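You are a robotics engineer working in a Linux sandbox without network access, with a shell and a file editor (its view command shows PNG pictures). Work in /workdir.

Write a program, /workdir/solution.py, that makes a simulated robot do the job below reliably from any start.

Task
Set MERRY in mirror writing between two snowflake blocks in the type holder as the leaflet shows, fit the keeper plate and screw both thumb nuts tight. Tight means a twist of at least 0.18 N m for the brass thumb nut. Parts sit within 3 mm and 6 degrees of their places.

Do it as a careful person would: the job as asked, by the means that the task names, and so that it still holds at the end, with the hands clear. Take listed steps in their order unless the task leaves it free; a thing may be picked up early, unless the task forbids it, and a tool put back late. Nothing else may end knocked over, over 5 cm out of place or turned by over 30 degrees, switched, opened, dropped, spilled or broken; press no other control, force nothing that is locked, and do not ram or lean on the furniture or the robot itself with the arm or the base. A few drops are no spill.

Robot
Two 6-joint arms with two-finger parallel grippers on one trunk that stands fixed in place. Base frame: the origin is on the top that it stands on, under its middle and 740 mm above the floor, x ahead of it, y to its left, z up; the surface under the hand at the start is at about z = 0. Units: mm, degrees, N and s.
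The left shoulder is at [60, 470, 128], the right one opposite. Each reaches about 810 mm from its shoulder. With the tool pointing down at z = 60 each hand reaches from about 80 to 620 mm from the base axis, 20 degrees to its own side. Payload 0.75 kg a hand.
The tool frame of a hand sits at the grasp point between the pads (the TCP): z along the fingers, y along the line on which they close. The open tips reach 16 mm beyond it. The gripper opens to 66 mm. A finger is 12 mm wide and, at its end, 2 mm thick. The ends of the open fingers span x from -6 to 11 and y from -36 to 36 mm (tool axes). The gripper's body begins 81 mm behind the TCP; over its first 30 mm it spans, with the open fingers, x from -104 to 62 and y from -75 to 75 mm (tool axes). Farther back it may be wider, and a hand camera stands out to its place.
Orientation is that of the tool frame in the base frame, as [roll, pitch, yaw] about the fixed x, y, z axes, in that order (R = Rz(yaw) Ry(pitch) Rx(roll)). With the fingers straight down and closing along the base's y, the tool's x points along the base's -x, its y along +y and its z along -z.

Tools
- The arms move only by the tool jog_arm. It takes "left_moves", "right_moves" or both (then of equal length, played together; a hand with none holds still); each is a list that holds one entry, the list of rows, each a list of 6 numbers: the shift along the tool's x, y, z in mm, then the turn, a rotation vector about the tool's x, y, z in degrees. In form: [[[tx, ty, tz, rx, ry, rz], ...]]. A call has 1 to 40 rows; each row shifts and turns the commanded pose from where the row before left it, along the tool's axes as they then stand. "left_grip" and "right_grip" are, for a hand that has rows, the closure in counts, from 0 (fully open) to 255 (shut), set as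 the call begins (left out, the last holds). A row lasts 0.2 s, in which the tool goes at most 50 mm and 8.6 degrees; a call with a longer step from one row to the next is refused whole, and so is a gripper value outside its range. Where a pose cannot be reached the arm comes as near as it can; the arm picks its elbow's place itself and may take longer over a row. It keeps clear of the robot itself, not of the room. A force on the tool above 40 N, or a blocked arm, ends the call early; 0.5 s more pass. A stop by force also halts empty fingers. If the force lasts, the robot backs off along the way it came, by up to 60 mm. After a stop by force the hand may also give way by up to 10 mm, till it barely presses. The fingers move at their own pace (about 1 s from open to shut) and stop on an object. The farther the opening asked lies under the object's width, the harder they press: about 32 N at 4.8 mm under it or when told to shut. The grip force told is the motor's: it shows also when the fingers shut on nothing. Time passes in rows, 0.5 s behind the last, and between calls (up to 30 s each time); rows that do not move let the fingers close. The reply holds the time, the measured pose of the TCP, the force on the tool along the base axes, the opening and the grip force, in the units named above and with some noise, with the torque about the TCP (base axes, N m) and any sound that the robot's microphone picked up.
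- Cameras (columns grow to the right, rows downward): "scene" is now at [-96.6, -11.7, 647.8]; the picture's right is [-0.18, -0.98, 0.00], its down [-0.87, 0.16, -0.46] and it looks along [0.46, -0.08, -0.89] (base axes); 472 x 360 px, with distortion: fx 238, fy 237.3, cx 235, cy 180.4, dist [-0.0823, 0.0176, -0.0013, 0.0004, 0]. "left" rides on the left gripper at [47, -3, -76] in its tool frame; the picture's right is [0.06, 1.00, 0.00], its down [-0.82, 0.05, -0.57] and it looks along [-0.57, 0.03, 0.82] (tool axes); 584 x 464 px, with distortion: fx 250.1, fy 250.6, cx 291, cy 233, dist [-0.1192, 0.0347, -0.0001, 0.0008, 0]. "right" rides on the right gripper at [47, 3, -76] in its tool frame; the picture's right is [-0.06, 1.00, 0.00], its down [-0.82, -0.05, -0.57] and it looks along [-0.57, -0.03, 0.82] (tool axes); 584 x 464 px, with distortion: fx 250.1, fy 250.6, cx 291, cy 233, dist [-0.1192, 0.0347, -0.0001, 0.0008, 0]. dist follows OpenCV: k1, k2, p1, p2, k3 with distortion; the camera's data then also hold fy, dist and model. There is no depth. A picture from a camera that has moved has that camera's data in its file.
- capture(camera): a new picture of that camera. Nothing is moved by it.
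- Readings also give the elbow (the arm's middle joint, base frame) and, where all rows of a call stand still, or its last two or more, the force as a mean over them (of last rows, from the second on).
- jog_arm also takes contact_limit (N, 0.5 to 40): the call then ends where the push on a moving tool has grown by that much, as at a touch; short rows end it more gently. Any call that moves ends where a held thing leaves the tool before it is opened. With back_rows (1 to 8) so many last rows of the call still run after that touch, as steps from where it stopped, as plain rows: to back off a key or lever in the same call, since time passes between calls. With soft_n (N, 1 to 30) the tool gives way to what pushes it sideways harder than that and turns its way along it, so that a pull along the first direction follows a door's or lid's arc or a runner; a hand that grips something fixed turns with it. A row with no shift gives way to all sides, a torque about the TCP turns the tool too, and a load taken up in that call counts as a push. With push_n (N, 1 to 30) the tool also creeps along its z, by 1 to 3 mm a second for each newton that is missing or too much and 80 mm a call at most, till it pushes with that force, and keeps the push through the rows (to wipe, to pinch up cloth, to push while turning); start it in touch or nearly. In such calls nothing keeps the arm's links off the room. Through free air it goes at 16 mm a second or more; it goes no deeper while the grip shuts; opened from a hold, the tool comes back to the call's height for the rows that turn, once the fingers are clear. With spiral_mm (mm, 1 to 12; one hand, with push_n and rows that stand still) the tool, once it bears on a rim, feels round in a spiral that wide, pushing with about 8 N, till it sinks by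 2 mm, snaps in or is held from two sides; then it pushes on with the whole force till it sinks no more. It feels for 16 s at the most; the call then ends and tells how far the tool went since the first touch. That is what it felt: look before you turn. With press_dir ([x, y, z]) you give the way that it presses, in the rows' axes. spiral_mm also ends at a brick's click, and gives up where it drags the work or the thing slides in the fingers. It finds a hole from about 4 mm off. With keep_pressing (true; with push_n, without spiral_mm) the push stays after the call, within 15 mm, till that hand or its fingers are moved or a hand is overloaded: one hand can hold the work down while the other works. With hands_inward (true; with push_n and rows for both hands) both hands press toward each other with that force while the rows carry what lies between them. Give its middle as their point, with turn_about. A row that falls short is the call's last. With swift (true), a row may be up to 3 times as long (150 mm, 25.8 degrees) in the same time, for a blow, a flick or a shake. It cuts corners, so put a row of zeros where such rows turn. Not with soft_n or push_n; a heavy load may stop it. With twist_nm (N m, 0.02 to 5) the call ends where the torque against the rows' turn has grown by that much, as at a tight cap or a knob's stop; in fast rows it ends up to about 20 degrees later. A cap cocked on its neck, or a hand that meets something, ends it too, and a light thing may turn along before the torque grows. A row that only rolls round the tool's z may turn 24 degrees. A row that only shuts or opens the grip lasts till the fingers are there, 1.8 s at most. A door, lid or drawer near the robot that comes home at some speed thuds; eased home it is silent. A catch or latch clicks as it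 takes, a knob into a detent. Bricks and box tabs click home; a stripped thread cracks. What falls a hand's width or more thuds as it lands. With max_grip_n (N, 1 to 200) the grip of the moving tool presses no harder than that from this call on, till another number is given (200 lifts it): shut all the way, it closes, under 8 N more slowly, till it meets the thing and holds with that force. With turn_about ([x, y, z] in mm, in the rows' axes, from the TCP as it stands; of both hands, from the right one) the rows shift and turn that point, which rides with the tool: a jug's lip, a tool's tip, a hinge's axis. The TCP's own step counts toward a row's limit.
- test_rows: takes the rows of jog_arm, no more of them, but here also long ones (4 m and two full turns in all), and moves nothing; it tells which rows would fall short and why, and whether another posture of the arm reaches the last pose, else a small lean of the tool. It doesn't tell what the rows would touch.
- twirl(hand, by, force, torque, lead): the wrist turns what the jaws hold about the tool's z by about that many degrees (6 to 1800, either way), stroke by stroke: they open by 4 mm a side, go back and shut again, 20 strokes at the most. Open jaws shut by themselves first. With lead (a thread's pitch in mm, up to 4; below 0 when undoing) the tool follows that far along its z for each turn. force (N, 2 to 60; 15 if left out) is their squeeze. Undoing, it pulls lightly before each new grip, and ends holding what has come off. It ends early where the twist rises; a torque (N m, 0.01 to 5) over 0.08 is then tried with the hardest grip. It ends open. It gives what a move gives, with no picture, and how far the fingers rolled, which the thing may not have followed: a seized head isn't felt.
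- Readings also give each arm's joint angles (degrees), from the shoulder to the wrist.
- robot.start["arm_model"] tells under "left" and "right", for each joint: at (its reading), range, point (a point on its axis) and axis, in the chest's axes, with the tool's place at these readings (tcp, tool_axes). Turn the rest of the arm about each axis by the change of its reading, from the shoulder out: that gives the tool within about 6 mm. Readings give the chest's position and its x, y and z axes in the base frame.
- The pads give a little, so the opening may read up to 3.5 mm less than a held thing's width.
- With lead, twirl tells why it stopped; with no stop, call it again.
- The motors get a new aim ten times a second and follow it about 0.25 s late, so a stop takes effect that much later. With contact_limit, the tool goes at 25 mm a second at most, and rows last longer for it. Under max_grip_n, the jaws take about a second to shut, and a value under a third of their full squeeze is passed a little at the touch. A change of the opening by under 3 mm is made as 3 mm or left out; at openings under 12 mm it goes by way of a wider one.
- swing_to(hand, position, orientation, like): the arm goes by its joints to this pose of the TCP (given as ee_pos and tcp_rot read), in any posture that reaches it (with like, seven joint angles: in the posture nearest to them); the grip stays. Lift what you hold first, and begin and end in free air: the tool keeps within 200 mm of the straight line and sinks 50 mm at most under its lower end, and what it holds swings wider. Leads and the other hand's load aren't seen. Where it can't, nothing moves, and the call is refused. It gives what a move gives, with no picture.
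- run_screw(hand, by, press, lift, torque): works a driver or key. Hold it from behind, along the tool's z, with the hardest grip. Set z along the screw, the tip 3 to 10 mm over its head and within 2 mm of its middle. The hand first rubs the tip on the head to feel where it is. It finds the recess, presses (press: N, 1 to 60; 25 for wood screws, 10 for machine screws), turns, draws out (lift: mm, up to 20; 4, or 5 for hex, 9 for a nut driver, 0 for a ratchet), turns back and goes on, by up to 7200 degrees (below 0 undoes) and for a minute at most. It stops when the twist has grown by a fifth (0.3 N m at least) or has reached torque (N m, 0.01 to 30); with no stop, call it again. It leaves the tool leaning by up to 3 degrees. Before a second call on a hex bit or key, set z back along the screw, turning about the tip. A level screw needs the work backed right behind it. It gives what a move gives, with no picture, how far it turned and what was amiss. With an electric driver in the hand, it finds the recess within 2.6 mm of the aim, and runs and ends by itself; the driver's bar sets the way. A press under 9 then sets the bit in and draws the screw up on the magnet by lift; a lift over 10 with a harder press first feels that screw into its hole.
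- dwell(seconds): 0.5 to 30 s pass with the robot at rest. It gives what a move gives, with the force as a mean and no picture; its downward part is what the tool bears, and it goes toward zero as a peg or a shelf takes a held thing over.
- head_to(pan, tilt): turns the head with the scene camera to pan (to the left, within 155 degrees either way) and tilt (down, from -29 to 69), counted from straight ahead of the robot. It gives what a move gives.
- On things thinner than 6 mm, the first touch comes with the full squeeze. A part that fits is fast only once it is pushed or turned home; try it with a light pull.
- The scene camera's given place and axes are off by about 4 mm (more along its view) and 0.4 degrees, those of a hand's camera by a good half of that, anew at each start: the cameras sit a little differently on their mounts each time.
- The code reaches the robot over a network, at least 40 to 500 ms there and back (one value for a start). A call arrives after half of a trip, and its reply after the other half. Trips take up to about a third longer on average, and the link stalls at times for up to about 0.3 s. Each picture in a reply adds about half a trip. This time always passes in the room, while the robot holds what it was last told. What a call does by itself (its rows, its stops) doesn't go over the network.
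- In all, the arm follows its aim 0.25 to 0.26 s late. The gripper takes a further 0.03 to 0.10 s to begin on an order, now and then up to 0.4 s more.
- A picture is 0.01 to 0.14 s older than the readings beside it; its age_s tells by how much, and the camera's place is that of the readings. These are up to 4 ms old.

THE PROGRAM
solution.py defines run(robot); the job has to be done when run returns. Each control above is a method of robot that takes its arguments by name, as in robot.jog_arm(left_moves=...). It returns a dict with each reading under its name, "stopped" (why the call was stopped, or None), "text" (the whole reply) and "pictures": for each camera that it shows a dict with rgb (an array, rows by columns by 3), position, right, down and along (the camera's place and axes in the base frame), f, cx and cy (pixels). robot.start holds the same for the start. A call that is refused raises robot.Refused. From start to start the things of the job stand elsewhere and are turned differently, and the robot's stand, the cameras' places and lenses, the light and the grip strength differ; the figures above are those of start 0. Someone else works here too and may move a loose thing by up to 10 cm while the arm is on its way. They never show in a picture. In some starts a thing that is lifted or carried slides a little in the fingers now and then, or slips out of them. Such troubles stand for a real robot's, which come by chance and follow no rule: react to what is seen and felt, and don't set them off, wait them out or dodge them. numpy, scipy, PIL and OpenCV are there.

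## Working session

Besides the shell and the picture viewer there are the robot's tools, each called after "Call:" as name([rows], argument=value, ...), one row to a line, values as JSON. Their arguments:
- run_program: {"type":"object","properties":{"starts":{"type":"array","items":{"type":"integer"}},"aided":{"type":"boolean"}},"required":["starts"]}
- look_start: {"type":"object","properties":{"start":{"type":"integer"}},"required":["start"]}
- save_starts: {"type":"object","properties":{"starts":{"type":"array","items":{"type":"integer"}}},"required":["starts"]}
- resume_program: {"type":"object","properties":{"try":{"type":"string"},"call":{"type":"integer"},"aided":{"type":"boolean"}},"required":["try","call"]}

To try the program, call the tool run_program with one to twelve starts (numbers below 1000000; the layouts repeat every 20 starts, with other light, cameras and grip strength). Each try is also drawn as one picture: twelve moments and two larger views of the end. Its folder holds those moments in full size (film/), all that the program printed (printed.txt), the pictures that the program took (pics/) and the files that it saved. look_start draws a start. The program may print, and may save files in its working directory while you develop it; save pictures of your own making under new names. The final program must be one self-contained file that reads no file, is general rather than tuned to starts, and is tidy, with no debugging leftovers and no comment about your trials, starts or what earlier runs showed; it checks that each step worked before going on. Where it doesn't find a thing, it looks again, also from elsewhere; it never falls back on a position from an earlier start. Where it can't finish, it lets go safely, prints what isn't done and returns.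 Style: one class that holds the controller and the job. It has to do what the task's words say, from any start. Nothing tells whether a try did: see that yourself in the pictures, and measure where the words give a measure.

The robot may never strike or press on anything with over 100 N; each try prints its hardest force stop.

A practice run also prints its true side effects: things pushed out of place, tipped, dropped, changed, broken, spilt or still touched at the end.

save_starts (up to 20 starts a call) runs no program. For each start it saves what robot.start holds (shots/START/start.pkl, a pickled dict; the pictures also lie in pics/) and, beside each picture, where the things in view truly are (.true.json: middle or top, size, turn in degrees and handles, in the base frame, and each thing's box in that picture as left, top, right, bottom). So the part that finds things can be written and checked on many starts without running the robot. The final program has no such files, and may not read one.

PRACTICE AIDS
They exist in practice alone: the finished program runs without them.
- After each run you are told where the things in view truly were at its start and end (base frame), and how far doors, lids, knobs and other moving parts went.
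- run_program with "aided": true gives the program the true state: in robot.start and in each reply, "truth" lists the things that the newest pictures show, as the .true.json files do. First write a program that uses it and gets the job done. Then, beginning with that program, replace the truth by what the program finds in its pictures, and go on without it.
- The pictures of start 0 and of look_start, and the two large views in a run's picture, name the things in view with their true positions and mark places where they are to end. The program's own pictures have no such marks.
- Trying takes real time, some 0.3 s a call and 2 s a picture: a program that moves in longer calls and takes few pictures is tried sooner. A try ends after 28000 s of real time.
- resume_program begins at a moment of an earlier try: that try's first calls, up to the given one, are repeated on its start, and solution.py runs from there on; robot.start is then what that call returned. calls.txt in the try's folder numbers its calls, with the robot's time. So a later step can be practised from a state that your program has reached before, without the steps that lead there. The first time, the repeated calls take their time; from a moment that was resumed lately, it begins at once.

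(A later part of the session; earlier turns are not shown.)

```bash
cd /workdir && cat src/d_arm.py
```

```text
    # ------------------------------------------------------------------ the arms

    def new_arm(self, name, share):
        start = self.robot.start
        model = start["arm_model"][name]
        used = [i for i, (low, high) in enumerate(model["range"]) if high > low]
        chest, home = frame(start["chest position"]), frame(model["tcp"])
        chest[:3, :3] = np.transpose(start["chest axes"])
        home[:3, :3] = Rotation.from_matrix(np.transpose(model["tool_axes"])).as_matrix()
        axes = np.array(model["axis"])[used] @ chest[:3, :3].T
        arm = SimpleNamespace(name=name, share=share, used=used, home=chest @ home, rest=np.array(model["at"])[used],
                              axes=axes / np.linalg.norm(axes, axis=1, keepdims=True),
                              points=placed(chest, np.array(model["point"])[used]),
                              limits=np.array(model["range"])[used].T, bias=np.zeros(6), fixed=False)
        self.read(arm, start)
        self.relax(arm)
        told = self.forward(arm, arm.joints)[0]
        arm.mount = arm.told_mount = np.linalg.inv(told) @ self.view_of(start["pictures"][name]).pose
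        return arm

    @staticmethod
    def forward(arm, joints):
        """The tool's pose in the base frame, and how it moves per degree of each joint."""
        link, axes, points = np.eye(4), [], []
        for axis, point, turn in zip(arm.axes, arm.points, joints - arm.rest):
            axes.append(link[:3, :3] @ axis)
            points.append(placed(link, point))
            link = link @ frame(point, axis * turn) @ frame(-point)
        pose = link @ arm.home
        return pose, np.hstack([np.radians(np.cross(axes, pose[:3, 3] - points)), axes]).T

    def inverse(self, arm, pose, joints):
        """The joint angles, near the given ones, for a tool pose in the base frame, or None."""
        for _ in range(40):
            now, slopes = self.forward(arm, joints)
            step = np.linalg.lstsq(slopes, offset(now, pose), rcond=None)[0]
            joints = joints + step * min(1, 15 / (np.abs(step).max() + 1e-9))
            if np.abs(step).max() < 1e-3:
                return joints if np.abs(offset(now, pose)).max() < 0.1 else None
        return None

    def read(self, arm, reply):
        pose = frame(reply[arm.name + "_ee_pos"])
        pose[:3, :3] = Rotation.from_euler("xyz", reply[arm.name + "_tcp_rot"], degrees=True).as_matrix()
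        told = np.array(reply[arm.name + "_joint angles"])[arm.used]
        joints = self.inverse(arm, pose, told)
        arm.joints = told if joints is None else joints
        arm.gap = reply[arm.name + "_finger_gap"]

    def tool(self, arm):
        """Where the tool truly is: the joints as read, corrected by the camera's last fix."""
        return np.linalg.inv(self.board) @ self.forward(arm, arm.joints + arm.bias)[0]

    def joints_for(self, arm, pose):
        """The joint readings at which the tool has this pose, or None where that is out of reach."""
        goal = self.board @ pose
        shoulder = goal[:2, 3] - arm.points[0, :2]
        home = arm.home[:2, 3] - arm.points[0, :2]
        swing = np.degrees(np.arctan2(*shoulder[::-1]) - np.arctan2(*home[::-1])) * arm.axes[0, 2]
        seed = np.array([arm.rest[0] + swing, 25, 75, 0, 80, 0])
        seed[5] = wrapped(yaw_of(goal @ np.linalg.inv(self.forward(arm, seed)[0])) * arm.axes[5, 2])
        joints = self.inverse(arm, goal, seed)
        if joints is None:
            return None
        joints = wrapped(joints - arm.bias)
        inside = (joints > arm.limits[0] + 4) & (joints < arm.limits[1] - 4)
        return joints if inside.all() and joints[2] > 15 and joints[4] > 12 else None

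    def slack(self, arm, joints):
        """Half the play that friction leaves in each joint; the shoulder's grows with the reach."""
        reach = np.linalg.norm(self.forward(arm, joints)[0][:2, 3] - arm.points[0, :2])
        return SLACK + SLACK_PER_MM * reach

    def command_for(self, arm, joints, lead):
        return self.forward(arm, joints + lead - SAG * self.slack(arm, joints))[0]

    def jog(self, arm, commands, **options):
        """Send the command through these poses of the base frame, as rows of the tool's motion."""
        rows = []
        for goal in commands:
            start, change = arm.command, offset(arm.command, goal)
            count = int(max(np.linalg.norm(change[:3]) / 45, np.linalg.norm(change[3:]) / 8)) + 1
            for share in np.arange(1, count + 1) / count:
                after = nudged(start, share * change[:3], share * change[3:])
                rows.append(offset(np.eye(4), np.linalg.inv(arm.command) @ after).round(6).tolist())
                arm.command = after
        rows.append([0.0] * 6)
        for first in range(0, len(rows), 40):
            reply = self.robot.jog_arm(**{arm.name + "_moves": [rows[first:first + 40]]}, **options)
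            self.read(arm, reply)
            if reply["stopped"]:
                self.relax(arm)
                break
        return reply

    def relax(self, arm):
        """Take the command to be where the arm is, as after a motion that the robot ended itself."""
        arm.lead = np.zeros(6)
        arm.command = self.command_for(arm, arm.joints, arm.lead)

    def move(self, arm, pose, pace=25.0, **options):
        """Go straight to a pose, easing in and out; pace is the mean mm per row.

        The command leads each joint by its slack, so that all joints start and turn back together.
        """
        goal = self.joints_for(arm, pose)
        if goal is None:
            raise RuntimeError(f"the {arm.name} arm cannot reach {np.round(pose[:3, 3])}")
        start, end = (self.forward(arm, joints)[0][:3, 3] for joints in (arm.joints, goal))
        count = int(max(np.linalg.norm(end - start) / pace, np.abs(goal - arm.joints).max() / 5)) + 1
        arm.command = self.command_for(arm, arm.joints, arm.lead)
        last, commands = arm.joints, []
        for share in (1 - np.cos(np.arange(1, count + 1) * np.pi / count)) / 2:
            joints = arm.joints + share * (goal - arm.joints)
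            between = self.forward(arm, joints)[0]
            between[:3, 3] = start + share * (end - start)
            straight = self.inverse(arm, between, joints)
            joints = joints if straight is None else straight
            slack = self.slack(arm, joints)
            moving = np.abs(joints - last) > 0.15 * slack
            arm.lead = np.where(moving, np.sign(joints - last) * slack, arm.lead)
            last = np.where(moving, joints, last)
            commands.append(self.command_for(arm, last, arm.lead))
        return self.jog(arm, commands, **options)

    def nudge(self, arm, shift, turn=(0, 0, 0), **options):
        """Shift the tool by some millimetres, allowing for the joints that will stick.

        The robot follows a turn of its command only in steps, so exact moves are made without one.
        """
        shift, turn = (self.board[:3, :3] @ way for way in (shift, turn))
        before, slack = arm.joints, self.slack(arm, arm.joints)
        slopes = self.forward(arm, before)[1]

        def leads(step):
            return arm.lead + np.linalg.solve(slopes, np.r_[step, turn])

        def misfit(step):
            moved = leads(step) - arm.lead - STICK * (np.clip(leads(step), -slack, slack) - arm.lead)
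            return np.r_[(slopes[:3] @ moved - shift) * (1, 1, 0.4), 0.07 * (step - shift)]

        step = least_squares(misfit, shift).x
        lead = leads(step)
        reply = self.jog(arm, [nudged(arm.command, step, turn)], **options)
        if not reply["stopped"]:
            moved = arm.joints - before
            slid = (np.abs(moved) > 0.1 + 0.2 * slack) & (moved * lead > 0)
            arm.lead = np.where(slid, np.sign(moved) * slack, np.clip(lead - moved, -slack, slack))
        return reply

    def steer(self, arm, pose, tolerance=None):
        """Nudge the tool onto a near pose; with a tolerance for each freedom, until it is met."""
        for _ in range(1 if tolerance is None else 6):
            error = offset(self.tool(arm), pose)
            if tolerance is None:
                self.nudge(arm, error[:3])
            elif (np.abs(error) < tolerance).all():
                break
            else:
                self.nudge(arm, error[:3], error[3:] * (np.abs(error) > tolerance)[3:])

    def travel(self, arm, pose, **options):
        """Go to a pose over the top of all that stands on the board."""
        for point in (self.tool(arm), pose):
            if point[2, 3] < TRAVEL_Z - 5:
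                self.move(arm, nudged(point, (0, 0, TRAVEL_Z - point[2, 3])), **options)
        self.move(arm, pose, **options)

    def set_gap(self, arm, gap):
        self.jog(arm, [], **{arm.name + "_grip": round(255 * (1 - gap / FULL_GAP))})

    def learn(self, arm, tool):
        """Share out what a fix shows between the board's place and the offsets of the arm's joints."""
        read, slopes = self.forward(arm, arm.joints + self.errors[arm.share])
        seen = self.board @ tool
        effect = np.zeros((6, len(self.errors)))
        effect[:, arm.share], effect[:3, :3] = slopes, -np.eye(3)
        effect[:, 3] = -np.r_[np.radians(np.cross((0, 0, 1), seen[:3, 3] - self.board[:3, 3])), 0, 0, 1]
        gain = self.doubt @ effect.T @ np.linalg.inv(effect @ self.doubt @ effect.T + np.diag(FLEX ** 2))
        step = gain @ offset(read, seen)
        self.errors += step
        self.doubt -= gain @ effect @ self.doubt
        self.board = nudged(self.board, step[:3], (0, 0, step[3]))
        joints = self.inverse(arm, self.board @ tool, arm.joints)
        arm.bias, arm.fixed = self.errors[arm.share].copy() if joints is None else joints - arm.joints, True

    def look(self, arm):
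        """Take a picture with the hand's camera and correct the arm's pose by it.

        Where the mat's grid is too faint, more pictures are averaged.
        """
        shots = []
        for count in (1, 3):
            shots += [self.robot.capture(camera=arm.name)["pictures"][arm.name] for _ in range(count)]
            view = self.view_of({**shots[-1], "rgb": np.mean([shot["rgb"] for shot in shots], axis=0)})
            joints = self.inverse(arm, view.pose @ np.linalg.inv(arm.told_mount), arm.joints)
            arm.joints = arm.joints if joints is None else joints
            guess = view.pose = self.tool(arm) @ arm.mount
            self.hide_fingers(view, arm)
            view.fixed = self.fix_on_grid(view, wide=not arm.fixed)
            if view.fixed:
                self.learn(arm, view.pose @ np.linalg.inv(arm.mount))
                break
            view.pose = guess
        view.tool = self.tool(arm)
        return view
```

```bash
cd /workdir && cat src/b_vision.py
```

```text
    # ------------------------------------------------------------------ pictures

    def view_of(self, picture):
        """A picture with its lens, and its camera's pose in the base frame as the robot gives it."""
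        pose = frame(picture["position"])
        axes = np.c_[picture["right"], picture["down"], picture["along"]]
        pose[:3, :3] = Rotation.from_matrix(axes).as_matrix()
        rgb = picture["rgb"].astype(np.float32)
        lens = np.array([[picture["f"], 0, picture["cx"]],
                         [0, picture["fy"], picture["cy"]], [0, 0, 1]])
        view = SimpleNamespace(rgb=rgb, lens=lens, bend=np.array(picture["dist"], float), pose=pose,
                               hidden=np.zeros(rgb.shape[:2], np.uint8))
        soft = cv2.GaussianBlur(rgb, (0, 0), 0.7)
        view.red = cv2.GaussianBlur((rgb[..., 0] / 255) ** 2.2, (0, 0), 0.8)
        view.warmth = (soft[..., 0] - soft[..., 2]) / (soft[..., 0] + soft[..., 2] + 20)
        logs = np.log(cv2.GaussianBlur(rgb, (0, 0), 1.2) + 4)
        view.tint, view.light = logs @ np.float32([1, -1.6, 0.6]), logs.mean(axis=2)
        return view

    @staticmethod
    def pixels(view, points):
        """Where points show in the picture; those beside or behind the camera land far outside."""
        local = (points - view.pose[:3, 3]) @ view.pose[:3, :3]
        depth = np.maximum(local[..., 2], 1e-3)
        x, y = np.clip(local[..., 0] / depth, -9, 9), np.clip(local[..., 1] / depth, -9, 9)
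        k1, k2, p1, p2, k3 = view.bend
        r = x * x + y * y
        gain = 1 + r * (k1 + r * (k2 + r * k3))
        bent = np.stack([x * gain + 2 * p1 * x * y + p2 * (r + 2 * x * x),
                         y * gain + 2 * p2 * x * y + p1 * (r + 2 * y * y)], axis=-1)
        return bent * np.diag(view.lens)[:2] + view.lens[:2, 2]

    @staticmethod
    def rays(view, pixels):
        """The directions, in the camera's frame, in which these pixels look."""
        flat = cv2.undistortPointsIter(np.asarray(pixels, float).reshape(-1, 1, 2), view.lens,
                                       view.bend, None, None, (3, 20, 1e-6)).reshape(-1, 2)
        return np.c_[flat, np.ones(len(flat))]

    @staticmethod
    def landing(camera, rays, z):
        """The (x, y) at which a camera's rays meet the level z."""
        ways = rays @ camera[:3, :3].T
        return camera[:2, 3] + ways[:, :2] * ((z - camera[2, 3]) / np.minimum(ways[:, 2:], -1e-3))

    @staticmethod
    def shows(view, pixels):
        """Which pixels lie in the picture and not behind a finger."""
        rows, columns = view.hidden.shape
        u, v = np.moveaxis(np.clip(pixels, 0, (columns - 1, rows - 1)).astype(int), -1, 0)
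        return (u > 2) & (u < columns - 3) & (v > 2) & (v < rows - 3) & (view.hidden[v, u] == 0)

    def from_above(self, view, channel, grid, z):
        """A channel of the picture on a level grid of points, and where it can be trusted."""
        pixels = self.pixels(view, np.dstack([grid, np.full(grid.shape[:2], z)])).astype(np.float32)
        steep = np.linalg.norm(grid - view.pose[:2, 3], axis=-1) < 1.5 * (view.pose[2, 3] - z)
        return cv2.remap(channel, pixels, None, cv2.INTER_LINEAR), self.shows(view, pixels) & steep

    def hide_fingers(self, view, arm):
        tool = view.pose @ np.linalg.inv(arm.mount)
        for side in (-1, 1):
            rings = [[(x + way * (WIDENS * back + 0.5), side * (arm.gap / 2 + y), TIP_Z + 0.5 - back)
                      for x, way in zip(TIP_X, (-1, 1)) for y in (0, 2 + THICKENS * back)]
                     for back in range(0, 71, 10)]
            pixels = self.pixels(view, placed(tool, rings)).round().astype(np.int32)
            for lower, upper in zip(pixels, pixels[1:]):
                cv2.fillConvexPoly(view.hidden, cv2.convexHull(np.vstack([lower, upper])), 1)

    def fit_edges(self, view, pose, edges, spread, reaches):
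        """Pull a pose onto edges that are brighter to the left of their tangents, seen from the camera.

        Gives the pose and the share of the edge points in view that lie on such an edge.
        """
        anchor = pose
        for reach in reaches:
            seen = self.shows(view, self.pixels(view, placed(pose, edges[0])))
            if seen.sum() < 12:
                return pose, 0.0
            points, tangents = edges[0][seen], edges[1][seen]
            starts = self.pixels(view, placed(pose, points))
            along = self.pixels(view, placed(pose, points + 0.1 * tangents)) - starts
            normals = along[:, ::-1] * (1, -1) / np.linalg.norm(along, axis=1, keepdims=True)
            steps = np.arange(-reach - 1, reach + 1.1, 0.5)
            samples = (starts[:, None] + steps[:, None] * normals[:, None]).astype(np.float32)
            profile = cv2.remap(view.red, samples, None, cv2.INTER_CUBIC, borderMode=cv2.BORDER_REPLICATE)
            if reach > 4:
                profile = np.log(np.abs(profile) + 0.003)
            rise = profile[:, 2:] - profile[:, :-2]
            best = 1 + (rise * (1 - 0.4 * (steps[1:-1] / reach) ** 2))[:, 1:-1].argmax(axis=1)
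            before, peak, after = (rise[np.arange(len(best)), best + i] for i in (-1, 0, 1))
            between = (before - after) / np.minimum(2 * (before - 2 * peak + after), -1e-6)
            found = starts + normals * (steps[best + 1] + 0.5 * np.clip(between, -1, 1))[:, None]
            sharp = peak > 0.08 * (1 if reach > 4 else profile[np.arange(len(best)), best + 1] + 0.01)
            if sharp.sum() < 12:
                return pose, 0.0

            def misfit(trial):
                return ((self.pixels(view, placed(trial, points)) - found) * normals).sum(axis=1)[sharp]

            pose = settle(pose, misfit, spread, reach / 8, anchor)
        self.dbg = points[sharp], normals[sharp], found[sharp], misfit(pose)
        return pose, np.sum(1 / (1 + misfit(pose) ** 2)) / len(points)

    def calibrate(self, arm, view):
        """Find from the open fingers' outlines how the camera really sits on its hand."""
        points, tangents = [], []
        for side in (-1, 1):
            y = side * FULL_GAP / 2
            corners = np.array([(TIP_X[0] - 30 * WIDENS, y, TIP_Z - 30), (TIP_X[0], y, TIP_Z),
                                (TIP_X[1], y, TIP_Z),
                                (TIP_X[1] + 30 * WIDENS, y + side * 30 * THICKENS, TIP_Z - 30)])
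            for start, end, count in zip(corners, corners[1:], (14, 7, 14)):
                points.append(np.linspace(start, end, count + 2)[1:-1])
                tangents.append(np.tile(side * (end - start) / np.linalg.norm(end - start), (count, 1)))
        view.pose = arm.told_mount
        tool, share = self.fit_edges(view, np.eye(4), (np.vstack(points), np.vstack(tangents)),
                                     (5, 5, 5, 0, 0, 0), (14, 6, 3, 2))
        if share > 0.8:
            arm.mount = np.linalg.inv(tool) @ arm.told_mount
        return share > 0.8

    # ------------------------------------------------------------------ the board

    @staticmethod
    def mat_mask(view, expected, share):
        """The pixels with the mat's green; at least that share of the expected ones is mat."""
        lit = view.light > np.percentile(view.light[expected], 60) - 1.1
        tints = view.tint[expected & lit]
        level = np.median(tints[tints < np.percentile(tints, 50 * share) + 0.07])
        mask = lit & (view.tint < level + 0.06) & (view.hidden == 0)
        warmth = cv2.GaussianBlur(view.warmth, (0, 0), 1.5)
        mask = (mask & (np.abs(warmth - np.median(warmth[mask & expected])) < 0.12)).astype(np.uint8)
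        mask = cv2.morphologyEx(mask, cv2.MORPH_CLOSE, np.ones((3, 3), np.uint8))
        return cv2.morphologyEx(mask, cv2.MORPH_OPEN, np.ones((5, 5), np.uint8))

    def find_board(self, view):
        """The board's pose in the base frame from the scene camera, or None."""
        grid = plane((0, -700), (800, 700), 2.0)
        mask = self.mat_mask(view, np.ones(view.tint.shape, bool), 0.06)
        mask = cv2.morphologyEx(self.from_above(view, mask, grid, MAT_Z)[0], cv2.MORPH_CLOSE,
                                np.ones((9, 9), np.uint8))
        count, labels, stats, _ = cv2.connectedComponentsWithStats(mask)
        if count < 2:
            return None
        points = grid[labels == 1 + stats[1:, cv2.CC_STAT_AREA].argmax()]
        best = None
        for yaw in np.arange(-45, 45, 0.25):
            turned = points[::5] @ upright(0, 0, 0, yaw)[:2, :2]
            low, high = np.percentile(turned, (0.5, 99.5), axis=0)
            if best is None or np.prod(high - low) < np.prod(best[0]):
                best = high - low, upright(0, 0, 0, yaw) @ upright(*(low + high) / 2, 0)
        return best[1] if np.abs(best[0] - 2 * MAT_HALF).max() < 40 else None

    def grid_lines(self, view, ridges, reach, margin):
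        """Measure each cell side of the mat's grid: a ray to it, the axis across it, its precision in mm."""
        lines = []
        steps = np.arange(-reach, reach + 0.1, 0.25)
        for axis, (across, along) in enumerate((np.eye(3)[:2], np.eye(3)[1::-1])):
            cells = GRID_ORIGIN + plane((-180, -340), (180, 340), GRID_PITCH).reshape(-1, 2)
            middles = np.c_[cells, np.full(len(cells), MAT_Z)] + along * GRID_PITCH / 2
            pixels = self.pixels(view, middles)
            wide, long = (self.pixels(view, middles + way) - pixels for way in (across, along))
            length = np.linalg.norm(long, axis=1) + 1e-9
            width = np.abs(wide[:, 0] * long[:, 1] - wide[:, 1] * long[:, 0]) / length
            seen = self.shows(view, pixels) & (width > 0.45) & (outside(middles, MAT_HALF) < margin)
            if seen.sum() < 10:
                return None
            middles, width, length = middles[seen], width[seen], length[seen]
            runs = np.arange(-8.5, 8.6, 0.5)
            samples = self.pixels(view, middles[:, None, None] + steps[:, None, None] * across
                                  + runs[:, None] * along).astype(np.float32)
            values = cv2.remap(ridges, samples.reshape(len(middles), -1, 2), None, cv2.INTER_LINEAR)
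            values, usable = np.moveaxis(values.reshape(*samples.shape[:3], 2), -1, 0)
            profile = values.sum(axis=2) / np.sqrt(np.maximum(usable.sum(axis=2), 1))
            index, best = np.arange(len(middles)), 1 + profile[:, 1:-1].argmax(axis=1)
            before, peak, after = (profile[index, best + i] for i in (-1, 0, 1))
            between = np.clip((before - after) / np.minimum(2 * (before - 2 * peak + after), -1e-6), -1, 1)
            cover = usable[index, best]
            points = (middles + (steps[best] + 0.25 * between)[:, None] * across
                      + (cover @ runs / np.maximum(cover.sum(axis=1), 1))[:, None] * along)
            signal = peak * np.sqrt(length / 6)
            good = (signal > 2.5) & (cover.mean(axis=1) > 0.35) & (peak >= np.maximum(before, after))
            lines.append(np.c_[(points - view.pose[:3, 3]) @ view.pose[:3, :3], np.full(len(good), axis),
                               np.maximum(signal, 1), width][good])
        lines = np.vstack(lines)
        if len(lines) < 25:
            return None
        signal = np.minimum(lines[:, 4], 1.3 * np.median(lines[:, 4]))
        return lines[:, :3], lines[:, 3].astype(int), np.hypot(0.12, 1.0 / signal) / lines[:, 5]

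    def fix_on_grid(self, view, wide):
        """Correct the view's pose by the mat's grid; wide, where it may be far off. True if it holds."""
        samples = plane((4, 4), np.array(view.tint.shape[::-1]) - 4, 6).reshape(-1, 2).astype(int)
        samples = samples[self.shows(view, samples)]
        sample_rays, (u, v) = self.rays(view, samples), samples.T

        def on_mat(camera):
            low, high = (self.landing(camera, sample_rays, z) for z in (MAT_Z, RIM_Z))
            return ((outside(low, MAT_HALF) < 0) & (outside(low, HOLDER_HALF) > 0)
                    & (outside(high, HOLDER_HALF) > 0))

        def across(camera):
            return (self.landing(camera, rays, MAT_Z) - GRID_ORIGIN)[np.arange(len(axis)), axis]

        def misfit(camera):
            return wrapped(across(camera), GRID_PITCH) / precision

        def in_phase(camera):
            waves = np.exp(2j * np.pi * across(camera) / GRID_PITCH) / precision ** 2
            sums = np.array([waves[axis == i].sum() for i in (0, 1)])
            return np.abs(sums).sum(), nudged(camera, (*-np.angle(sums) * GRID_PITCH / 2 / np.pi, 0))

        def refined(camera, scales):
            for scale in scales:
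                camera = settle(camera, misfit, (5, 5, 5, 2, 2, 2), scale)
            return np.abs(misfit(camera)) < 2.5, camera

        guess, expected = view.pose, np.zeros(view.tint.shape, bool)
        expected[v, u] = on_mat(view.pose)
        if expected.sum() < 200:
            return False
        view.mat = self.mat_mask(view, expected, 0.4)
        even = ndimage.gaussian_gradient_magnitude(view.light, 2.0) < 0.025
        inner = cv2.erode(view.mat * even, np.ones((7, 7), np.uint8))
        if inner.sum() < 3000:
            return False
        ridges = -ndimage.gaussian_laplace(np.sqrt(view.rgb.mean(axis=2) + 30), 1.2)
        ridges = np.dstack([np.clip(ridges / (1.48 * np.median(np.abs(ridges[inner > 0]))), -12, 12) * inner, inner])
        turns, lifts = (np.arange(-6, 6.1, 2), (-12, -4, 4, 12)) if wide else ((0,), (0,))
        for reach in (GRID_PITCH / 2, 2.5):
            lines = self.grid_lines(view, ridges.astype(np.float32), reach, 30 if wide else -12)
            if lines is None:
                return False
            rays, axis, precision = lines
            if reach > 2.5:
                guesses = sorted((in_phase(nudged(view.pose, (0, 0, lift), (a, b, c))) for lift in lifts
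                                  for a in turns for b in turns for c in turns), key=lambda fit: -fit[0])
                close, view.pose = max((refined(camera, (12, 4)) for _, camera in guesses[:6]),
                                       key=lambda fit: fit[0].sum())
            else:
                close, view.pose = refined(view.pose, (5, 2))
        view.quality = min(close[axis == i].sum() for i in (0, 1)), close.mean(), np.median(np.abs(misfit(view.pose)))
        if min(close[axis == i].sum() for i in (0, 1)) < 10 or close.mean() < 0.65:
            return False
        bright = view.light[v, u] > np.median(view.light[view.mat > 0]) - 0.5
        votes = np.where(view.mat[v, u] > 0, 1, -1 * bright)
        cells = [nudged(view.pose, (*cell, 0)) for cell in plane((-40, -40), (40, 40), GRID_PITCH).reshape(-1, 2)]
        scores = [votes[on_mat(camera)].sum() - np.linalg.norm(camera[:2, 3] - guess[:2, 3]) for camera in cells]
        view.votes = np.argsort(scores)[::-1][:2], np.sort(scores)[::-1][:2]
        view.pose = cells[np.argmax(scores)]
        return True

    # ------------------------------------------------------------------ the parts

    @staticmethod
    def glyph_field(kind):
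        """Distances to a glyph's outline, below zero inside, every 0.1 mm over 40 x 40 mm."""
        if kind == SNOWFLAKE:
            arm = [([(0, 0), (0, 7.2)], 1.15), ([(-1.7, 6.1), (0, 4.5), (1.7, 6.1)], 0.8)]
            strokes = [(np.array(points) @ upright(0, 0, 0, yaw)[:2, :2], radius)
                       for points, radius in arm for yaw in range(0, 360, 60)]
        else:
            strokes = [(np.array(points, float), 1.55) for points in STROKES[kind]]
        face = plane((-20, -20), (20, 20), 0.1)[..., ::-1] * (-1, 1)
        field = np.full(face.shape[:2], np.inf)
        for points, radius in strokes:
            for start, way in zip(points, np.diff(points, axis=0)):
                share = np.clip((face - start) @ way / (way @ way), 0, 1)[..., None]
                field = np.minimum(field, np.linalg.norm(face - start - share * way, axis=-1) - radius)
        return field.astype(np.float32)

    def to_glyph(self, kind, points):
        cells = ((points[..., ::-1] + 20) * 10).astype(np.float32)
        return cv2.remap(self.fields[kind], cells, None, cv2.INTER_LINEAR, borderMode=cv2.BORDER_REPLICATE)

    def fit_block(self, view, kind, pose, spread, in_line=False):
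        """Fit a drawing of the block to the picture; gives its pose and how well it explains it.

        In line with others, only the block's face is compared.
        """
        def distances(trial, rays):
            camera = np.linalg.inv(trial) @ view.pose
            foot, top = self.landing(camera, rays, 0.0), self.landing(camera, rays, 1.0)

            def at(*levels):
                return foot + np.array(levels)[:, None, None] * (top - foot)

            glyph = self.to_glyph(kind, at(FACE_TOP, (FACE_TOP + GLYPH_TOP) / 2, GLYPH_TOP)).min(axis=0)
            if in_line:
                return glyph, outside(at(FACE_TOP)[0], BODY_HALF)
            return glyph, np.minimum(outside(at(*np.linspace(FOOT_TOP, FACE_TOP, 7)), BODY_HALF).min(axis=0),
                                     outside(at(0, FOOT_TOP / 2, FOOT_TOP), FOOT_HALF).min(axis=0))

        anchor, score = pose, 0.0
        size = np.linalg.norm(placed(pose, (0, 0, FACE_TOP)) - view.pose[:3, 3]) / view.lens[0, 0]
        box = [(*corner, z) for corner in rectangle(FOOT_HALF + 4) for z in (0, GLYPH_TOP)]
        for blur in (2.2 * size + 0.3, 1.7 * size):
            corners = np.clip(self.pixels(view, placed(pose, box)), 0, view.tint.shape[::-1])
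            pixels = plane(corners.min(axis=0), corners.max(axis=0), 1).reshape(-1, 2).astype(int)
            pixels = pixels[self.shows(view, pixels)]
            if not 100 < len(pixels) < 30000:
                return pose, 0.0
            rays = self.rays(view, pixels)
            near = distances(pose, rays)[1] < (-0.5 if in_line else 2.5)
            if near.sum() * size ** 2 < 150:
                return pose, 0.0
            rays, seen = rays[near], view.warmth[pixels[near, 1], pixels[near, 0]]

            def drawing(trial):
                glyph, wood = (0.5 - 0.5 * np.tanh(d / blur) for d in distances(trial, rays))
                layers = [glyph, 1 - glyph] if in_line else [glyph, wood * (1 - glyph), (1 - wood) * (1 - glyph)]
                return np.column_stack(layers)

            for _ in range(2):
                shades = np.linalg.lstsq(drawing(pose), seen, rcond=None)[0]
                if shades[1] - shades[0] < 0.15:
                    return pose, 0.0
                pose = settle(pose, lambda trial: drawing(trial) @ shades - seen, spread,
                              0.2 * (shades[1] - shades[0]), anchor, rounds=3)
            score = 1 - np.mean((drawing(pose) @ shades - seen) ** 2) / seen.var()
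        return pose, score

    def find_blocks(self, view, middle, reach, z=MAT_Z):
        """The upright blocks that stand at height z within reach of a point."""
        grid = plane(np.subtract(middle, reach + 11), np.add(middle, reach + 11), 1.0)
        warmth, trusted = self.from_above(view, view.warmth, grid, z + GLYPH_TOP - 1)
        disc = np.linalg.norm(plane((-10, -10), (10, 10), 1.0), axis=-1) <= 10.5
        spots = np.argwhere(disc) - 10
        mean, square = (cv2.filter2D(a, -1, disc / disc.sum()) for a in (warmth, warmth ** 2))
        cells = np.argwhere(ndimage.binary_erosion(trusted, disc) & (square - mean ** 2 > 0.07 ** 2))
        if not len(cells):
            return []
        labels = [(kind, yaw) for kind in self.fields for yaw in range(-180, 180, 6)]
        drawings = np.array([np.tanh(self.to_glyph(kind, (spots @ upright(0, 0, 0, yaw)[:2, :2])[None])[0])
                             for kind, yaw in labels])
        patches = warmth[cells[:, :1] + spots[:, 0], cells[:, 1:] + spots[:, 1]]
        for rows in (drawings, patches):
            rows -= rows.mean(axis=1, keepdims=True)
            rows /= np.linalg.norm(rows, axis=1, keepdims=True)
        matches = patches @ drawings.T
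        best, blocks = matches.max(axis=1), []
        while best.max() > 0.62:
            top = best.argmax()
            close = np.flatnonzero(np.abs(cells - cells[top]).max(axis=1) <= 3)
            scores = matches[close].max(axis=0)
            fits, tried = [], []
            for index in np.argsort(-scores):
                kind, yaw = labels[index]
                if scores[index] < best[top] - 0.15 or len(tried) == 4:
                    break
                period = 180 if kind in (SNOWFLAKE, "N") else 360
                if any(kind == other and abs(wrapped(yaw - turn, period)) < 25 for other, turn in tried):
                    continue
                tried.append((kind, yaw))
                x, y = grid[tuple(cells[close[matches[close, index].argmax()]])]
                pose, score = self.fit_block(view, kind, upright(x, y, z, yaw), (2, 2, 0, 0, 0, 6))
                fits.append(SimpleNamespace(kind=kind, pose=pose, score=score))
            block = max(fits, key=lambda fit: fit.score)
            if block.score > 0.72:
                blocks.append(block)
            best[np.linalg.norm(cells - cells[top], axis=1) < (17 if block.score > 0.72 else 8)] = 0
        return blocks

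    def find_nuts(self, view, middle, reach, z=MAT_Z):
        """The poses of the nuts that stand at height z within reach of a point."""
        grid = plane(np.subtract(middle, reach + 18), np.add(middle, reach + 18), 1.0)
        red, trusted = self.from_above(view, view.red ** 0.25, grid, z + NUT_HEIGHT)
        radius = np.linalg.norm(plane((-17, -17), (17, 17), 1.0), axis=-1)
        drawing = np.clip(np.minimum(NUT_RADIUS - radius, radius - NUT_BORE + 0.5), 0, 1).astype(np.float32)
        match = np.pad(cv2.matchTemplate(red, drawing, cv2.TM_CCOEFF_NORMED), 17)
        match *= ndimage.binary_erosion(trusted, radius < NUT_RADIUS)
        nuts = []
        while match.max() > 0.7:
            spot = grid[np.unravel_index(match.argmax(), match.shape)]
            match[np.linalg.norm(grid - spot, axis=-1) < 22] = 0
            pose, share = max((self.fit_edges(view, upright(*spot, z, yaw), self.nut_edges,
                                              (2, 2, 0, 0, 0, 5), (4, 2)) for yaw in (-10, 0, 10)),
                              key=lambda fit: fit[1])
            if share > 0.75:
                nuts.append(pose)
        return nuts

    def find_plate(self, view):
        """The plate's pose on its rests or on the mat, or None."""
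        grid = plane((-330, -480), (330, 480), 3.0)
        stencil = plane((-135, -135), (135, 135), 3.0)
        fits = []
        for z in (REST_Z, MAT_Z):
            red, trusted = self.from_above(view, view.red, grid, z + PLATE_THICK)
            cool = self.from_above(view, view.warmth, grid, z + PLATE_THICK)[0] < 0.13
            bright = red > 1.9 * np.median(view.red[view.mat > 0])
            votes = (np.where(bright & cool, 1, -1) * trusted).astype(np.float32)
            best = (0, None)
            for yaw in range(-90, 90, 2):
                local = stencil @ upright(0, 0, 0, yaw)[:2, :2]
                rim = outside(local, PLATE_HALF)
                drawing = np.where((rim < 0) & (outside(local, WINDOW_HALF) > 0), 1, -1) * (rim < 6)
                match = cv2.filter2D(votes, -1, drawing / np.abs(drawing).sum(), borderType=cv2.BORDER_CONSTANT)
                if match.max() > best[0]:
                    best = match.max(), upright(*grid[np.unravel_index(match.argmax(), match.shape)], z, yaw)
            if best[0] > 0.4:
                fits.append(self.fit_edges(view, best[1], self.plate_edges, (4, 4, 4, 1, 1, 2), (8, 4, 2)))
        pose, share = max(fits, key=lambda fit: fit[1], default=(None, 0))
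        return pose if share > 0.7 else None
```

```bash
cd /workdir && cat src/e_job.py dev.py vw.py tr.py
```

```text
    # ------------------------------------------------------------------ getting ready

    def park(self, arm):
        side = np.sign(arm.points[0, 1])
        self.travel(arm, np.linalg.inv(self.board) @ downward((300, side * 450, 200), 0))

    def get_ready(self):
        """Put both hands aside, calibrate their cameras and find the board."""
        for arm in (self.right, self.left):
            self.park(arm)
            if not self.calibrate(arm, self.view_of(self.robot.capture(camera=arm.name)["pictures"][arm.name])):
                raise RuntimeError(f"the {arm.name} camera does not show its fingers")
        for pan, tilt in ((0, 62), (-12, 55), (12, 68), (0, 48)):
            self.robot.head_to(pan=pan, tilt=tilt)
            board = self.find_board(self.view_of(self.robot.capture(camera="scene")["pictures"]["scene"]))
            if board is not None:
                self.board = board
                return
        raise RuntimeError("the board is not in sight")

    def has_room(self, arm, tool, gap, others):
        """Whether the arm reaches this pose and the way up from it, with the hand clear of all else."""
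        hand = placed(tool, HAND)
        fingers = placed(tool, [(x, side * (gap / 2 + y), TIP_Z - 12) for x in (-4, 3, 11)
                                for side in (-1, 1) for y in (0, 8)])
        return ((hand[:, 0] < LEAFLET_X + LEAFLET_LEAN * hand[:, 2] - 6).all()
                and np.linalg.norm(placed(self.board, hand)[:, :2], axis=1).min() > TRUNK_RADIUS
                and all(outside(placed(np.linalg.inv(other.pose), fingers), BODY_HALF).min() > 3 for other in others)
                and all(self.joints_for(arm, nudged(tool, (0, 0, up))) is not None for up in (0, 55)))

    # ------------------------------------------------------------------ the blocks

    def note_blocks(self, view, middle, reach):
        """Bring the list of loose blocks up to date around a point; gives those seen there."""
        seen = [block for block in self.find_blocks(view, middle, reach)
                if outside(block.pose[:2, 3], HOLDER_HALF) > 8]
        self.loose = seen + [old for old in self.loose
                             if all(np.linalg.norm(old.pose[:2, 3] - new.pose[:2, 3]) > 18 for new in seen)]
        return seen

    def search_block(self, arm, kind):
        """A loose block of this kind, looked for from several places if none is known."""
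        for x, y in ((0, 215), (-60, 250), (60, 250), (-60, 100), (60, 100), (-60, 0), (60, 0), (None, None)):
            known = [block for block in self.loose if block.kind == kind]
            if known:
                return min(known, key=lambda block: np.linalg.norm(block.pose[:2, 3]))
            if x is None:
                raise RuntimeError(f"the {kind} block is not in sight")
            self.travel(arm, downward((x, y + 100, 140), 90, 20))
            view = self.look(arm)
            if view.fixed:
                self.note_blocks(view, (x, y), 125)

    @staticmethod
    def block_grip(turn, tilt):
        """The tool in a block's frame, with the fingertips just above the ledge of its foot."""
        grip = downward((0, 0, 0), 90 + turn, tilt)
        lowest, pad = placed(grip, [(TIP_X[0], 0, TIP_Z), (np.mean(TIP_X), 0, TIP_Z - 6)])
        return nudged(grip, (-pad[0], -pad[1], FOOT_TOP + 2.5 - lowest[2]))

    @staticmethod
    def entering(x, y, z, lean=ENTRY_LEAN):
        """A block's pose as it leans toward the robot, its lower edge at height z."""
        return frame((x - FOOT_HALF[0], y, z), (0, -lean, 0)) @ frame((FOOT_HALF[0], 0, 0))

    def plan_grip(self, arm, block, slot):
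        """How to grip a block, and where to put it down first if that grip does not suit the holder."""
        others = [other for other in self.loose if other is not block]
        if block.kind == SNOWFLAKE and abs(yaw_of(block.pose)) > 90:
            block.pose = block.pose @ upright(0, 0, 0, 180)
        for tilt in (20, 12):
            grip = self.block_grip(0, tilt)
            if (self.has_room(arm, block.pose @ grip, BLOCK_GAP, others)
                    and self.has_room(arm, upright(0, slot, FLOOR_Z) @ grip, BLOCK_GAP, [])):
                return grip, None
        for turn, tilt in [(turn, tilt) for tilt in (20, 10, 0) for turn in (0, 180, 90, -90)]:
            grip = self.block_grip(turn, tilt)
            if self.has_room(arm, block.pose @ grip, BLOCK_GAP, others):
                spot = self.free_spot(arm, block.pose, others, (grip, self.block_grip(0, 20)))
                if spot is not None:
                    return grip, spot
        raise RuntimeError(f"there is no room to grip the {block.kind} block")

    def free_spot(self, arm, near, others, grips):
        """The nearest free place on the mat where an upright block can be held with these grips."""
        spots = plane((-110, 90), (110, 280), 10.0).reshape(-1, 2)
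        for spot in spots[np.argsort(np.linalg.norm(spots - near[:2, 3], axis=1))]:
            pose = upright(*spot, MAT_Z)
            if (outside(spot, HOLDER_HALF) > 40 and all(np.linalg.norm(other.pose[:2, 3] - spot) > 44 for other in others)
                    and all(self.has_room(arm, pose @ grip, BLOCK_GAP, others) for grip in grips)):
                return pose
        return None

    def take_block(self, arm, block, slot):
        """Grip a block; gives its pose in the tool's frame and where it has to be put down first."""
        self.set_gap(arm, BLOCK_GAP)
        grip, spot = self.plan_grip(arm, block, slot)
        for height in (50, 22):
            (self.travel if height > 30 else self.move)(arm, nudged(block.pose @ grip, (0, 0, height)))
            view = self.look(arm)
            self.loose = [other for other in self.loose if other is not block]
            expected = block.pose
            seen = self.note_blocks(view, expected[:2, 3], 70 if height > 30 else 12)
            seen = [new for new in seen if new.kind == block.kind
                    and np.linalg.norm(new.pose[:2, 3] - expected[:2, 3]) < 8]
            if not seen:
                return None, None
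            block = seen[0]
            if block.kind == SNOWFLAKE and abs(yaw_of(np.linalg.inv(expected) @ block.pose)) > 90:
                block.pose = block.pose @ upright(0, 0, 0, 180)
            if abs(yaw_of(np.linalg.inv(expected) @ block.pose)) > 10:
                return None, None
        self.move(arm, nudged(block.pose @ grip, (0, 0, 4)), 10)
        self.steer(arm, block.pose @ grip)
        self.set_gap(arm, 0)
        view = self.look(arm)
        pose, score = self.fit_block(view, block.kind, block.pose, (2, 2, 0, 0, 0, 3))
        self.say("grip", block.kind, arm.gap, view.fixed, score, offset(view.tool, pose @ grip))
        if not 17 < arm.gap < 25 or score < 0.7:
            self.set_gap(arm, BLOCK_GAP)
            return None, None
        self.loose = [other for other in self.loose if other is not block]
        held = np.linalg.inv(view.tool) @ pose
        self.face, score = self.face_in_hand(view, block.kind, held)
        self.say('face', score, offset(np.eye(4), np.linalg.inv(held) @ self.face))
        return held, spot

    def face_in_hand(self, view, kind, held):
        pose, score = self.fit_block(view, kind, view.tool @ held, (1, 2, 3, 0, 0, 1), in_line=True)
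        return np.linalg.inv(view.tool) @ pose, score

    def check_hold(self, arm, kind, held):
        """Look again at the block in the hand; gives its pose in the tool's frame, or None if it is gone."""
        view = self.look(arm)
        face, score = self.face_in_hand(view, kind, held)
        self.say("hold", kind, arm.gap, view.fixed, score, offset(np.eye(4), np.linalg.inv(self.face) @ face))
        return held if arm.gap > 17 and score > 0.6 else None

    def insert_block(self, arm, kind, held, slot):
        """Dip the block's near edge into the holder, slide it to the wall and let it down."""
        grip, entry = np.linalg.inv(held), min(slot + 2.5, SLOTS[-1])
        self.travel(arm, self.entering(3, slot + 5, 42) @ grip)
        if self.check_hold(arm, kind, held) is None:
            return
        for _ in range(4):
            self.move(arm, self.entering(3.5, slot + 3.5, 26) @ grip, 10)
            if self.check_hold(arm, kind, held) is None:
                return
            self.steer(arm, self.entering(3, entry, RIM_Z + 2.5) @ grip, (1.2, 0.8, 1.5, 1.5, 1.5, 0.5))
            self.say("  over", offset(self.entering(3, entry, RIM_Z + 2.5), self.tool(arm) @ held))
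            self.steer(arm, self.entering(2, entry, RIM_Z - 1.5) @ grip)
            self.say("  dip ", offset(self.entering(0, entry, FLOOR_Z), self.tool(arm) @ held))
            for _ in range(3):
                self.steer(arm, self.entering(-0.8, entry - 0.3, RIM_Z - 3) @ grip)
                at = offset(self.entering(0, entry, FLOOR_Z), self.tool(arm) @ held)
                self.say("  wall", at)
                if at[0] < 0.5:
                    break
            error = offset(self.tool(arm), self.entering(-0.3, entry - 0.6, FLOOR_Z + 1, 1.5) @ grip)
            self.nudge(arm, error[:3], error[3:])
            self.say("  flat", offset(upright(0, slot, FLOOR_Z), self.tool(arm) @ held))
            if self.check_hold(arm, kind, held) is None:
                return
            at = offset(upright(0, slot, FLOOR_Z), self.tool(arm) @ held)
            self.say("  seen", at)
            if abs(at[0]) < 1.2 and at[2] < 3.8:
                self.steer(arm, self.entering(0, slot, FLOOR_Z + 1, 1.5) @ grip, (2, 0.6, 2.5, 9, 9, 9))
                self.say("  slid", offset(upright(0, slot, FLOOR_Z), self.tool(arm) @ held))
                break
        self.set_gap(arm, BLOCK_GAP)

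    def seated(self, view, kind, slot):
        """The pose of the block that is seen at a slot, or None."""
        fits = [self.fit_block(view, kind, upright(x, slot, z), (2, 2, 3, 0, 0, 4), in_line=True)
                for x, z in ((0, FLOOR_Z), (-3, FLOOR_Z + 3))]
        pose, score = max(fits, key=lambda fit: fit[1])
        self.say("  seat", kind, view.fixed, score, offset(upright(0, slot, FLOOR_Z), pose))
        return pose if score > 0.6 else None

    def set_block(self, arm, kind, slot):
        for _ in range(6):
            held, spot = self.take_block(arm, self.search_block(arm, kind), slot)
            if held is None:
                continue
            if spot is not None:
                self.travel(arm, nudged(spot, (0, 0, 26)) @ np.linalg.inv(held))
                held = self.check_hold(arm, kind, held)
                if held is not None:
                    self.move(arm, nudged(spot, (0, 0, 4)) @ np.linalg.inv(held), 10)
                    self.steer(arm, spot @ np.linalg.inv(held))
                    self.loose.append(SimpleNamespace(kind=kind, pose=spot))
                self.set_gap(arm, BLOCK_GAP)
                continue
            self.insert_block(arm, kind, held, slot)
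            self.move(arm, nudged(self.tool(arm), (0, 0, 22)), 10)
            if self.seated(self.look(arm), kind, slot) is not None:
                return
        raise RuntimeError(f"the {kind} block is not in the holder")

    def say(self, *words):
        pass

    def run(self):
        self.get_ready()
        for kind, slot in zip(LINE, SLOTS):
            self.set_block(self.left, kind, slot)
        self.park(self.left)


def run(robot):
    TypeSetter(robot).run()


import pickle as _pickle
np.set_printoptions(suppress=True, precision=1, linewidth=220)


class Dev(TypeSetter):
    def __init__(self, robot):
        self.out = open("out.txt", "w")
        self.views = []
        self.calls = 0
        self.last = robot.start
        dev = self

        class Proxy:
            start = robot.start
            Refused = robot.Refused

            def __getattr__(self, name):
                def call(**kw):
                    r = getattr(robot, name)(**kw)
                    dev.calls += 1
                    dev.last = r
                    if name == "capture":
                        dev.picture = r["pictures"][kw["camera"]]
                    if r.get("stopped") or name not in ("capture", "jog_arm", "head_to"):
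                        dev.say("!!", name, r.get("stopped"), [l for l in r["text"].split("\n") if not l.startswith(("left", "right", "chest", "head", "time"))])
                    elif "sound" in r["text"] or "heard" in r["text"] or "short" in r["text"]:
                        dev.say("!!", name, [l for l in r["text"].split("\n") if not l.startswith(("left", "right", "chest", "head", "time"))])
                    return r
                return call
        super().__init__(Proxy())

    def say(self, *words):
        print(f"[{self.calls} v{len(self.views) - 1}]", *[f"{w:.2f}" if isinstance(w, float) else w for w in words], file=self.out, flush=True)

    def look(self, arm):
        before, calls = self.tool(arm), self.calls
        view = super().look(arm)
        jump = offset(before, view.tool)
        votes = getattr(view, "votes", None)
        if np.abs(jump).max() > 2 or self.calls > calls + 1 or votes is not None and (votes[0][0] != 12 or votes[1][0] - votes[1][1] < 30):
            self.say("LOOK", len(self.views), jump, votes, self.calls - calls, self.board[:3, 3], getattr(view, "quality", None))
        self.views.append(dict(call=self.calls, arm=arm.name, picture=self.picture, pose=view.pose, tool=view.tool, fixed=view.fixed,
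                               gap=arm.gap, mount=arm.mount, bias=arm.bias, board=self.board, truth=self.last.get("truth")))
        if not view.fixed:
            self.say("NOFIX", getattr(view, "quality", None))
        return view


def run(robot):
    dev = Dev(robot)
    try:
        dev.run()
    except Exception:
        import traceback
        dev.say(traceback.format_exc())
    _pickle.dump(dev.views, open("views.pkl", "wb"))
import pickle,sys,numpy as np,cv2
# vw.py run cols scale idx...
V=pickle.load(open(f'runs/{sys.argv[1]}/views.pkl','rb')); cols=int(sys.argv[2]); sc=float(sys.argv[3])
ims=[]
for i in sys.argv[4:]:
    v=V[int(i)]; im=cv2.resize(np.ascontiguousarray(v['picture']['rgb'][...,::-1]),None,fx=sc,fy=sc,interpolation=cv2.INTER_CUBIC if sc>1 else cv2.INTER_AREA)
    cv2.putText(im,f"v{i} {v['fixed']}",(5,18),0,0.6,(0,255,255),2); ims.append(im)
while len(ims)%cols: ims.append(0*ims[0])
cv2.imwrite('tmp/a.png',np.vstack([np.hstack(ims[i:i+cols]) for i in range(0,len(ims),cols)]))
import pickle,sys,numpy as np
np.set_printoptions(suppress=True,precision=1,linewidth=200)
V=pickle.load(open(f'/workdir/runs/{sys.argv[1]}/views.pkl','rb'))
H=None
for i in range(int(sys.argv[2]),min(len(V),int(sys.argv[3])+1)):
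    v=V[i];T=v['truth'] or []
    for t in T:
        if 'holder' in t['name']: H=np.array(t['centre'])*(1,1,0)
    print(i,v['call'],v['fixed'],v['tool'][:3,3],v['bias'],[(t['name'].replace('letter ','')[:6],*(np.array(t['centre'])-H).astype(int).tolist(),int(t['yaw']+90),t['tilt']) for t in T if H is not None and any(k in t['name'] for k in sys.argv[4:])])
```

```bash
cd /workdir && ls runs | tail -8 && cat runs/012_start10/out.txt | tail -60
```

```text
009_start0
009_start3
010_start0
011_start0
011_start2
012_start1
012_start10
012_start2
[211 v46] !! jog_arm stopped in row 2 (left hand): the force on the tool passed its limit at 47 N (the readings are from after the stop); the commanded pose is now the measured one ['stops so far: 2, the hardest at 47 N', 'stopped in row 2 (left hand): the force on the tool passed its limit at 47 N (the readings are from after the stop); the commanded pose is now the measured one']
[211 v46]   wall [ 4.  -6.1 21.  -3.9 -1.2 -0.3]
[212 v46]   wall [ 4.9 -7.3 21.1 -6.6 -2.3 -0. ]
[213 v46]   wall [ 5.2 -8.1 21.  -8.6 -3.1  0.2]
[214 v46]   flat [ 3.4 -6.3 22.2 -2.6 -2.   0.8]
[215 v47] hold R 20.80 True 0.96 [ 0.1 -0.5  3.  -0.   0.  -0.1]
[215 v47]   seen [ 3.2 -5.2 21.9 -2.4 -2.   0.8]
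[216 v47] !! jog_arm stopped in row 3 (left hand): the force on the tool passed its limit at 40 N (the readings are from after the stop); the commanded pose is now the measured one ['stops so far: 3, the hardest at 47 N', 'stopped in row 3 (left hand): the force on the tool passed its limit at 40 N (the readings are from after the stop); the commanded pose is now the measured one']
[217 v48] hold R 20.80 True 0.97 [-0.1 -0.4  2.9 -0.  -0.  -0.2]
[222 v48] !! jog_arm stopped in row 2 (left hand): the force on the tool passed its limit at 40 N (the readings are from after the stop); the commanded pose is now the measured one ['stops so far: 4, the hardest at 47 N', 'stopped in row 2 (left hand): the force on the tool passed its limit at 40 N (the readings are from after the stop); the commanded pose is now the measured one']
[223 v48]   over [ 1.1 -7.5 13.4 -2.8 -1.3 -0.2]
[224 v48]   dip  [ 4.5 -6.6 21.2 -4.7 -2.  -0.1]
[225 v48] !! jog_arm stopped in row 2 (left hand): the force on the tool passed its limit at 47 N (the readings are from after the stop); the commanded pose is now the measured one ['stops so far: 5, the hardest at 47 N', 'stopped in row 2 (left hand): the force on the tool passed its limit at 47 N (the readings are from after the stop); the commanded pose is now the measured one']
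[225 v48]   wall [ 4.5 -7.2 21.3 -6.2 -2.6  0.3]
[226 v48]   wall [ 5.3 -9.5 21.3 -8.9 -3.6  0.5]
[227 v48]   wall [  5.7  -9.7  21.2 -11.   -4.5   0.4]
[228 v48]   flat [ 2.4 -6.4 21.7 -2.7 -1.8  0.8]
[229 v49] hold R 20.80 True 0.96 [ 0.1 -0.8  2.6 -0.  -0.  -0.4]
[229 v49]   seen [ 2.2 -5.5 21.9 -2.5 -1.9  0.8]
[230 v49] !! jog_arm stopped in row 3 (left hand): the force on the tool passed its limit at 40 N (the readings are from after the stop); the commanded pose is now the measured one ['stops so far: 6, the hardest at 47 N', 'stopped in row 3 (left hand): the force on the tool passed its limit at 40 N (the readings are from after the stop); the commanded pose is now the measured one']
[231 v50] hold R 20.80 True 0.96 [-0.1 -0.8  2.7 -0.   0.  -0.5]
[235 v50] !! jog_arm stopped in row 2 (left hand): the force on the tool passed its limit at 43 N (the readings are from after the stop); the commanded pose is now the measured one ['stops so far: 7, the hardest at 47 N', 'stopped in row 2 (left hand): the force on the tool passed its limit at 43 N (the readings are from after the stop); the commanded pose is now the measured one']
[237 v50]   over [-0.  -4.1 13.1 -1.5 -1.4 -0.4]
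[238 v50]   dip  [ 3.7 -8.  21.3 -3.6 -2.3 -0.4]
[239 v50] !! jog_arm stopped in row 2 (left hand): the force on the tool passed its limit at 46 N (the readings are from after the stop); the commanded pose is now the measured one ['stops so far: 8, the hardest at 47 N', 'stopped in row 2 (left hand): the force on the tool passed its limit at 46 N (the readings are from after the stop); the commanded pose is now the measured one']
[239 v50]   wall [ 3.5 -9.6 21.9 -5.2 -3.  -0.3]
[240 v50]   wall [ 3.9 -9.3 21.7 -7.5 -3.5 -0.2]
[241 v50]   wall [ 4.5 -8.5 21.6 -9.5 -4.2 -0.2]
[242 v50]   flat [ 3.  -3.7 22.2 -2.2 -1.9  0.4]
[243 v51] hold R 20.80 True 0.96 [ 0.1 -1.8  0.7 -0.  -0.  -0.8]
[243 v51]   seen [ 2.8 -2.8 21.9 -2.  -2.   0.4]
[245 v52] hold R 20.80 True 0.96 [ 0.1 -1.8  0.9 -0.   0.  -0.9]
[246 v52] !! jog_arm stopped in row 2 (left hand): the force on the tool passed its limit at 44 N (the readings are from after the stop); the commanded pose is now the measured one ['stops so far: 9, the hardest at 47 N', 'stopped in row 2 (left hand): the force on the tool passed its limit at 44 N (the readings are from after the stop); the commanded pose is now the measured one']
[250 v52] !! jog_arm stopped in row 2 (left hand): the force on the tool passed its limit at 44 N (the readings are from after the stop); the commanded pose is now the measured one ['stops so far: 10, the hardest at 47 N', 'stopped in row 2 (left hand): the force on the tool passed its limit at 44 N (the readings are from after the stop); the commanded pose is now the measured one']
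[251 v52]   over [-0.5 -4.3 13.6 -1.  -1.4 -0.4]
[252 v52]   dip  [ 3.  -9.1 21.5 -4.2 -2.3 -0.5]
[253 v52]   wall [ 3.6 -9.6 21.5 -6.3 -3.1 -0.6]
[254 v52] !! jog_arm stopped in row 2 (left hand): the force on the tool passed its limit at 46 N (the readings are from after the stop); the commanded pose is now the measured one ['stops so far: 11, the hardest at 47 N', 'stopped in row 2 (left hand): the force on the tool passed its limit at 46 N (the readings are from after the stop); the commanded pose is now the measured one']
[254 v52]   wall [ 3.3 -9.4 21.9 -7.  -3.4 -0.5]
[255 v52]   wall [  3.8 -10.4  20.6  -9.6  -4.2  -0.5]
[256 v52]   flat [ 1.1 -4.9 20.2 -2.1 -1.7  0.2]
[257 v53] hold R 20.80 True 0.00 [ 0.1  0.2 -2.4 -0.  -0.  -0.2]
[259 v54]   seat R True 0.00 [0. 0. 0. 0. 0. 0.]
[262 v54] LOOK 55 [ 1.1  2.1 -0.6  0.7  0.2  0. ] (array([12, 11]), array([1292.7, 1152.5])) 1 [240.5 -58.3   3. ] (np.int64(63), np.float64(1.0), np.float64(0.3449495715915317))
[268 v57] LOOK 58 [-0.9 -0.5  2.4 -0.9  0.3 -0.1] (array([12, 11]), array([1314.1, 1245.5])) 1 [240.3 -58.4   3.1] (np.int64(72), np.float64(1.0), np.float64(0.35533001510026535))
[270 v58] LOOK 59 [ 0.6  1.1 -2.   0.5  0.1  0.1] (array([12, 11]), array([1340.3, 1263.2])) 1 [240.3 -58.4   3.1] (np.int64(69), np.float64(1.0), np.float64(0.3086588124264755))
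[274 v61] Traceback (most recent call last):
  File "solution.py", line 1053, in run
    dev.run()
    ~~~~~~~^^
  File "solution.py", line 994, in run
    self.set_block(self.left, kind, slot)
    ~~~~~~~~~~~~~~^^^^^^^^^^^^^^^^^^^^^^^
  File "solution.py", line 970, in set_block
    held, spot = self.take_block(arm, self.search_block(arm, kind), slot)
                                      ~~~~~~~~~~~~~~~~~^^^^^^^^^^^
  File "solution.py", line 836, in search_block
    raise RuntimeError(f"the {kind} block is not in sight")
RuntimeError: the R block is not in sight
```

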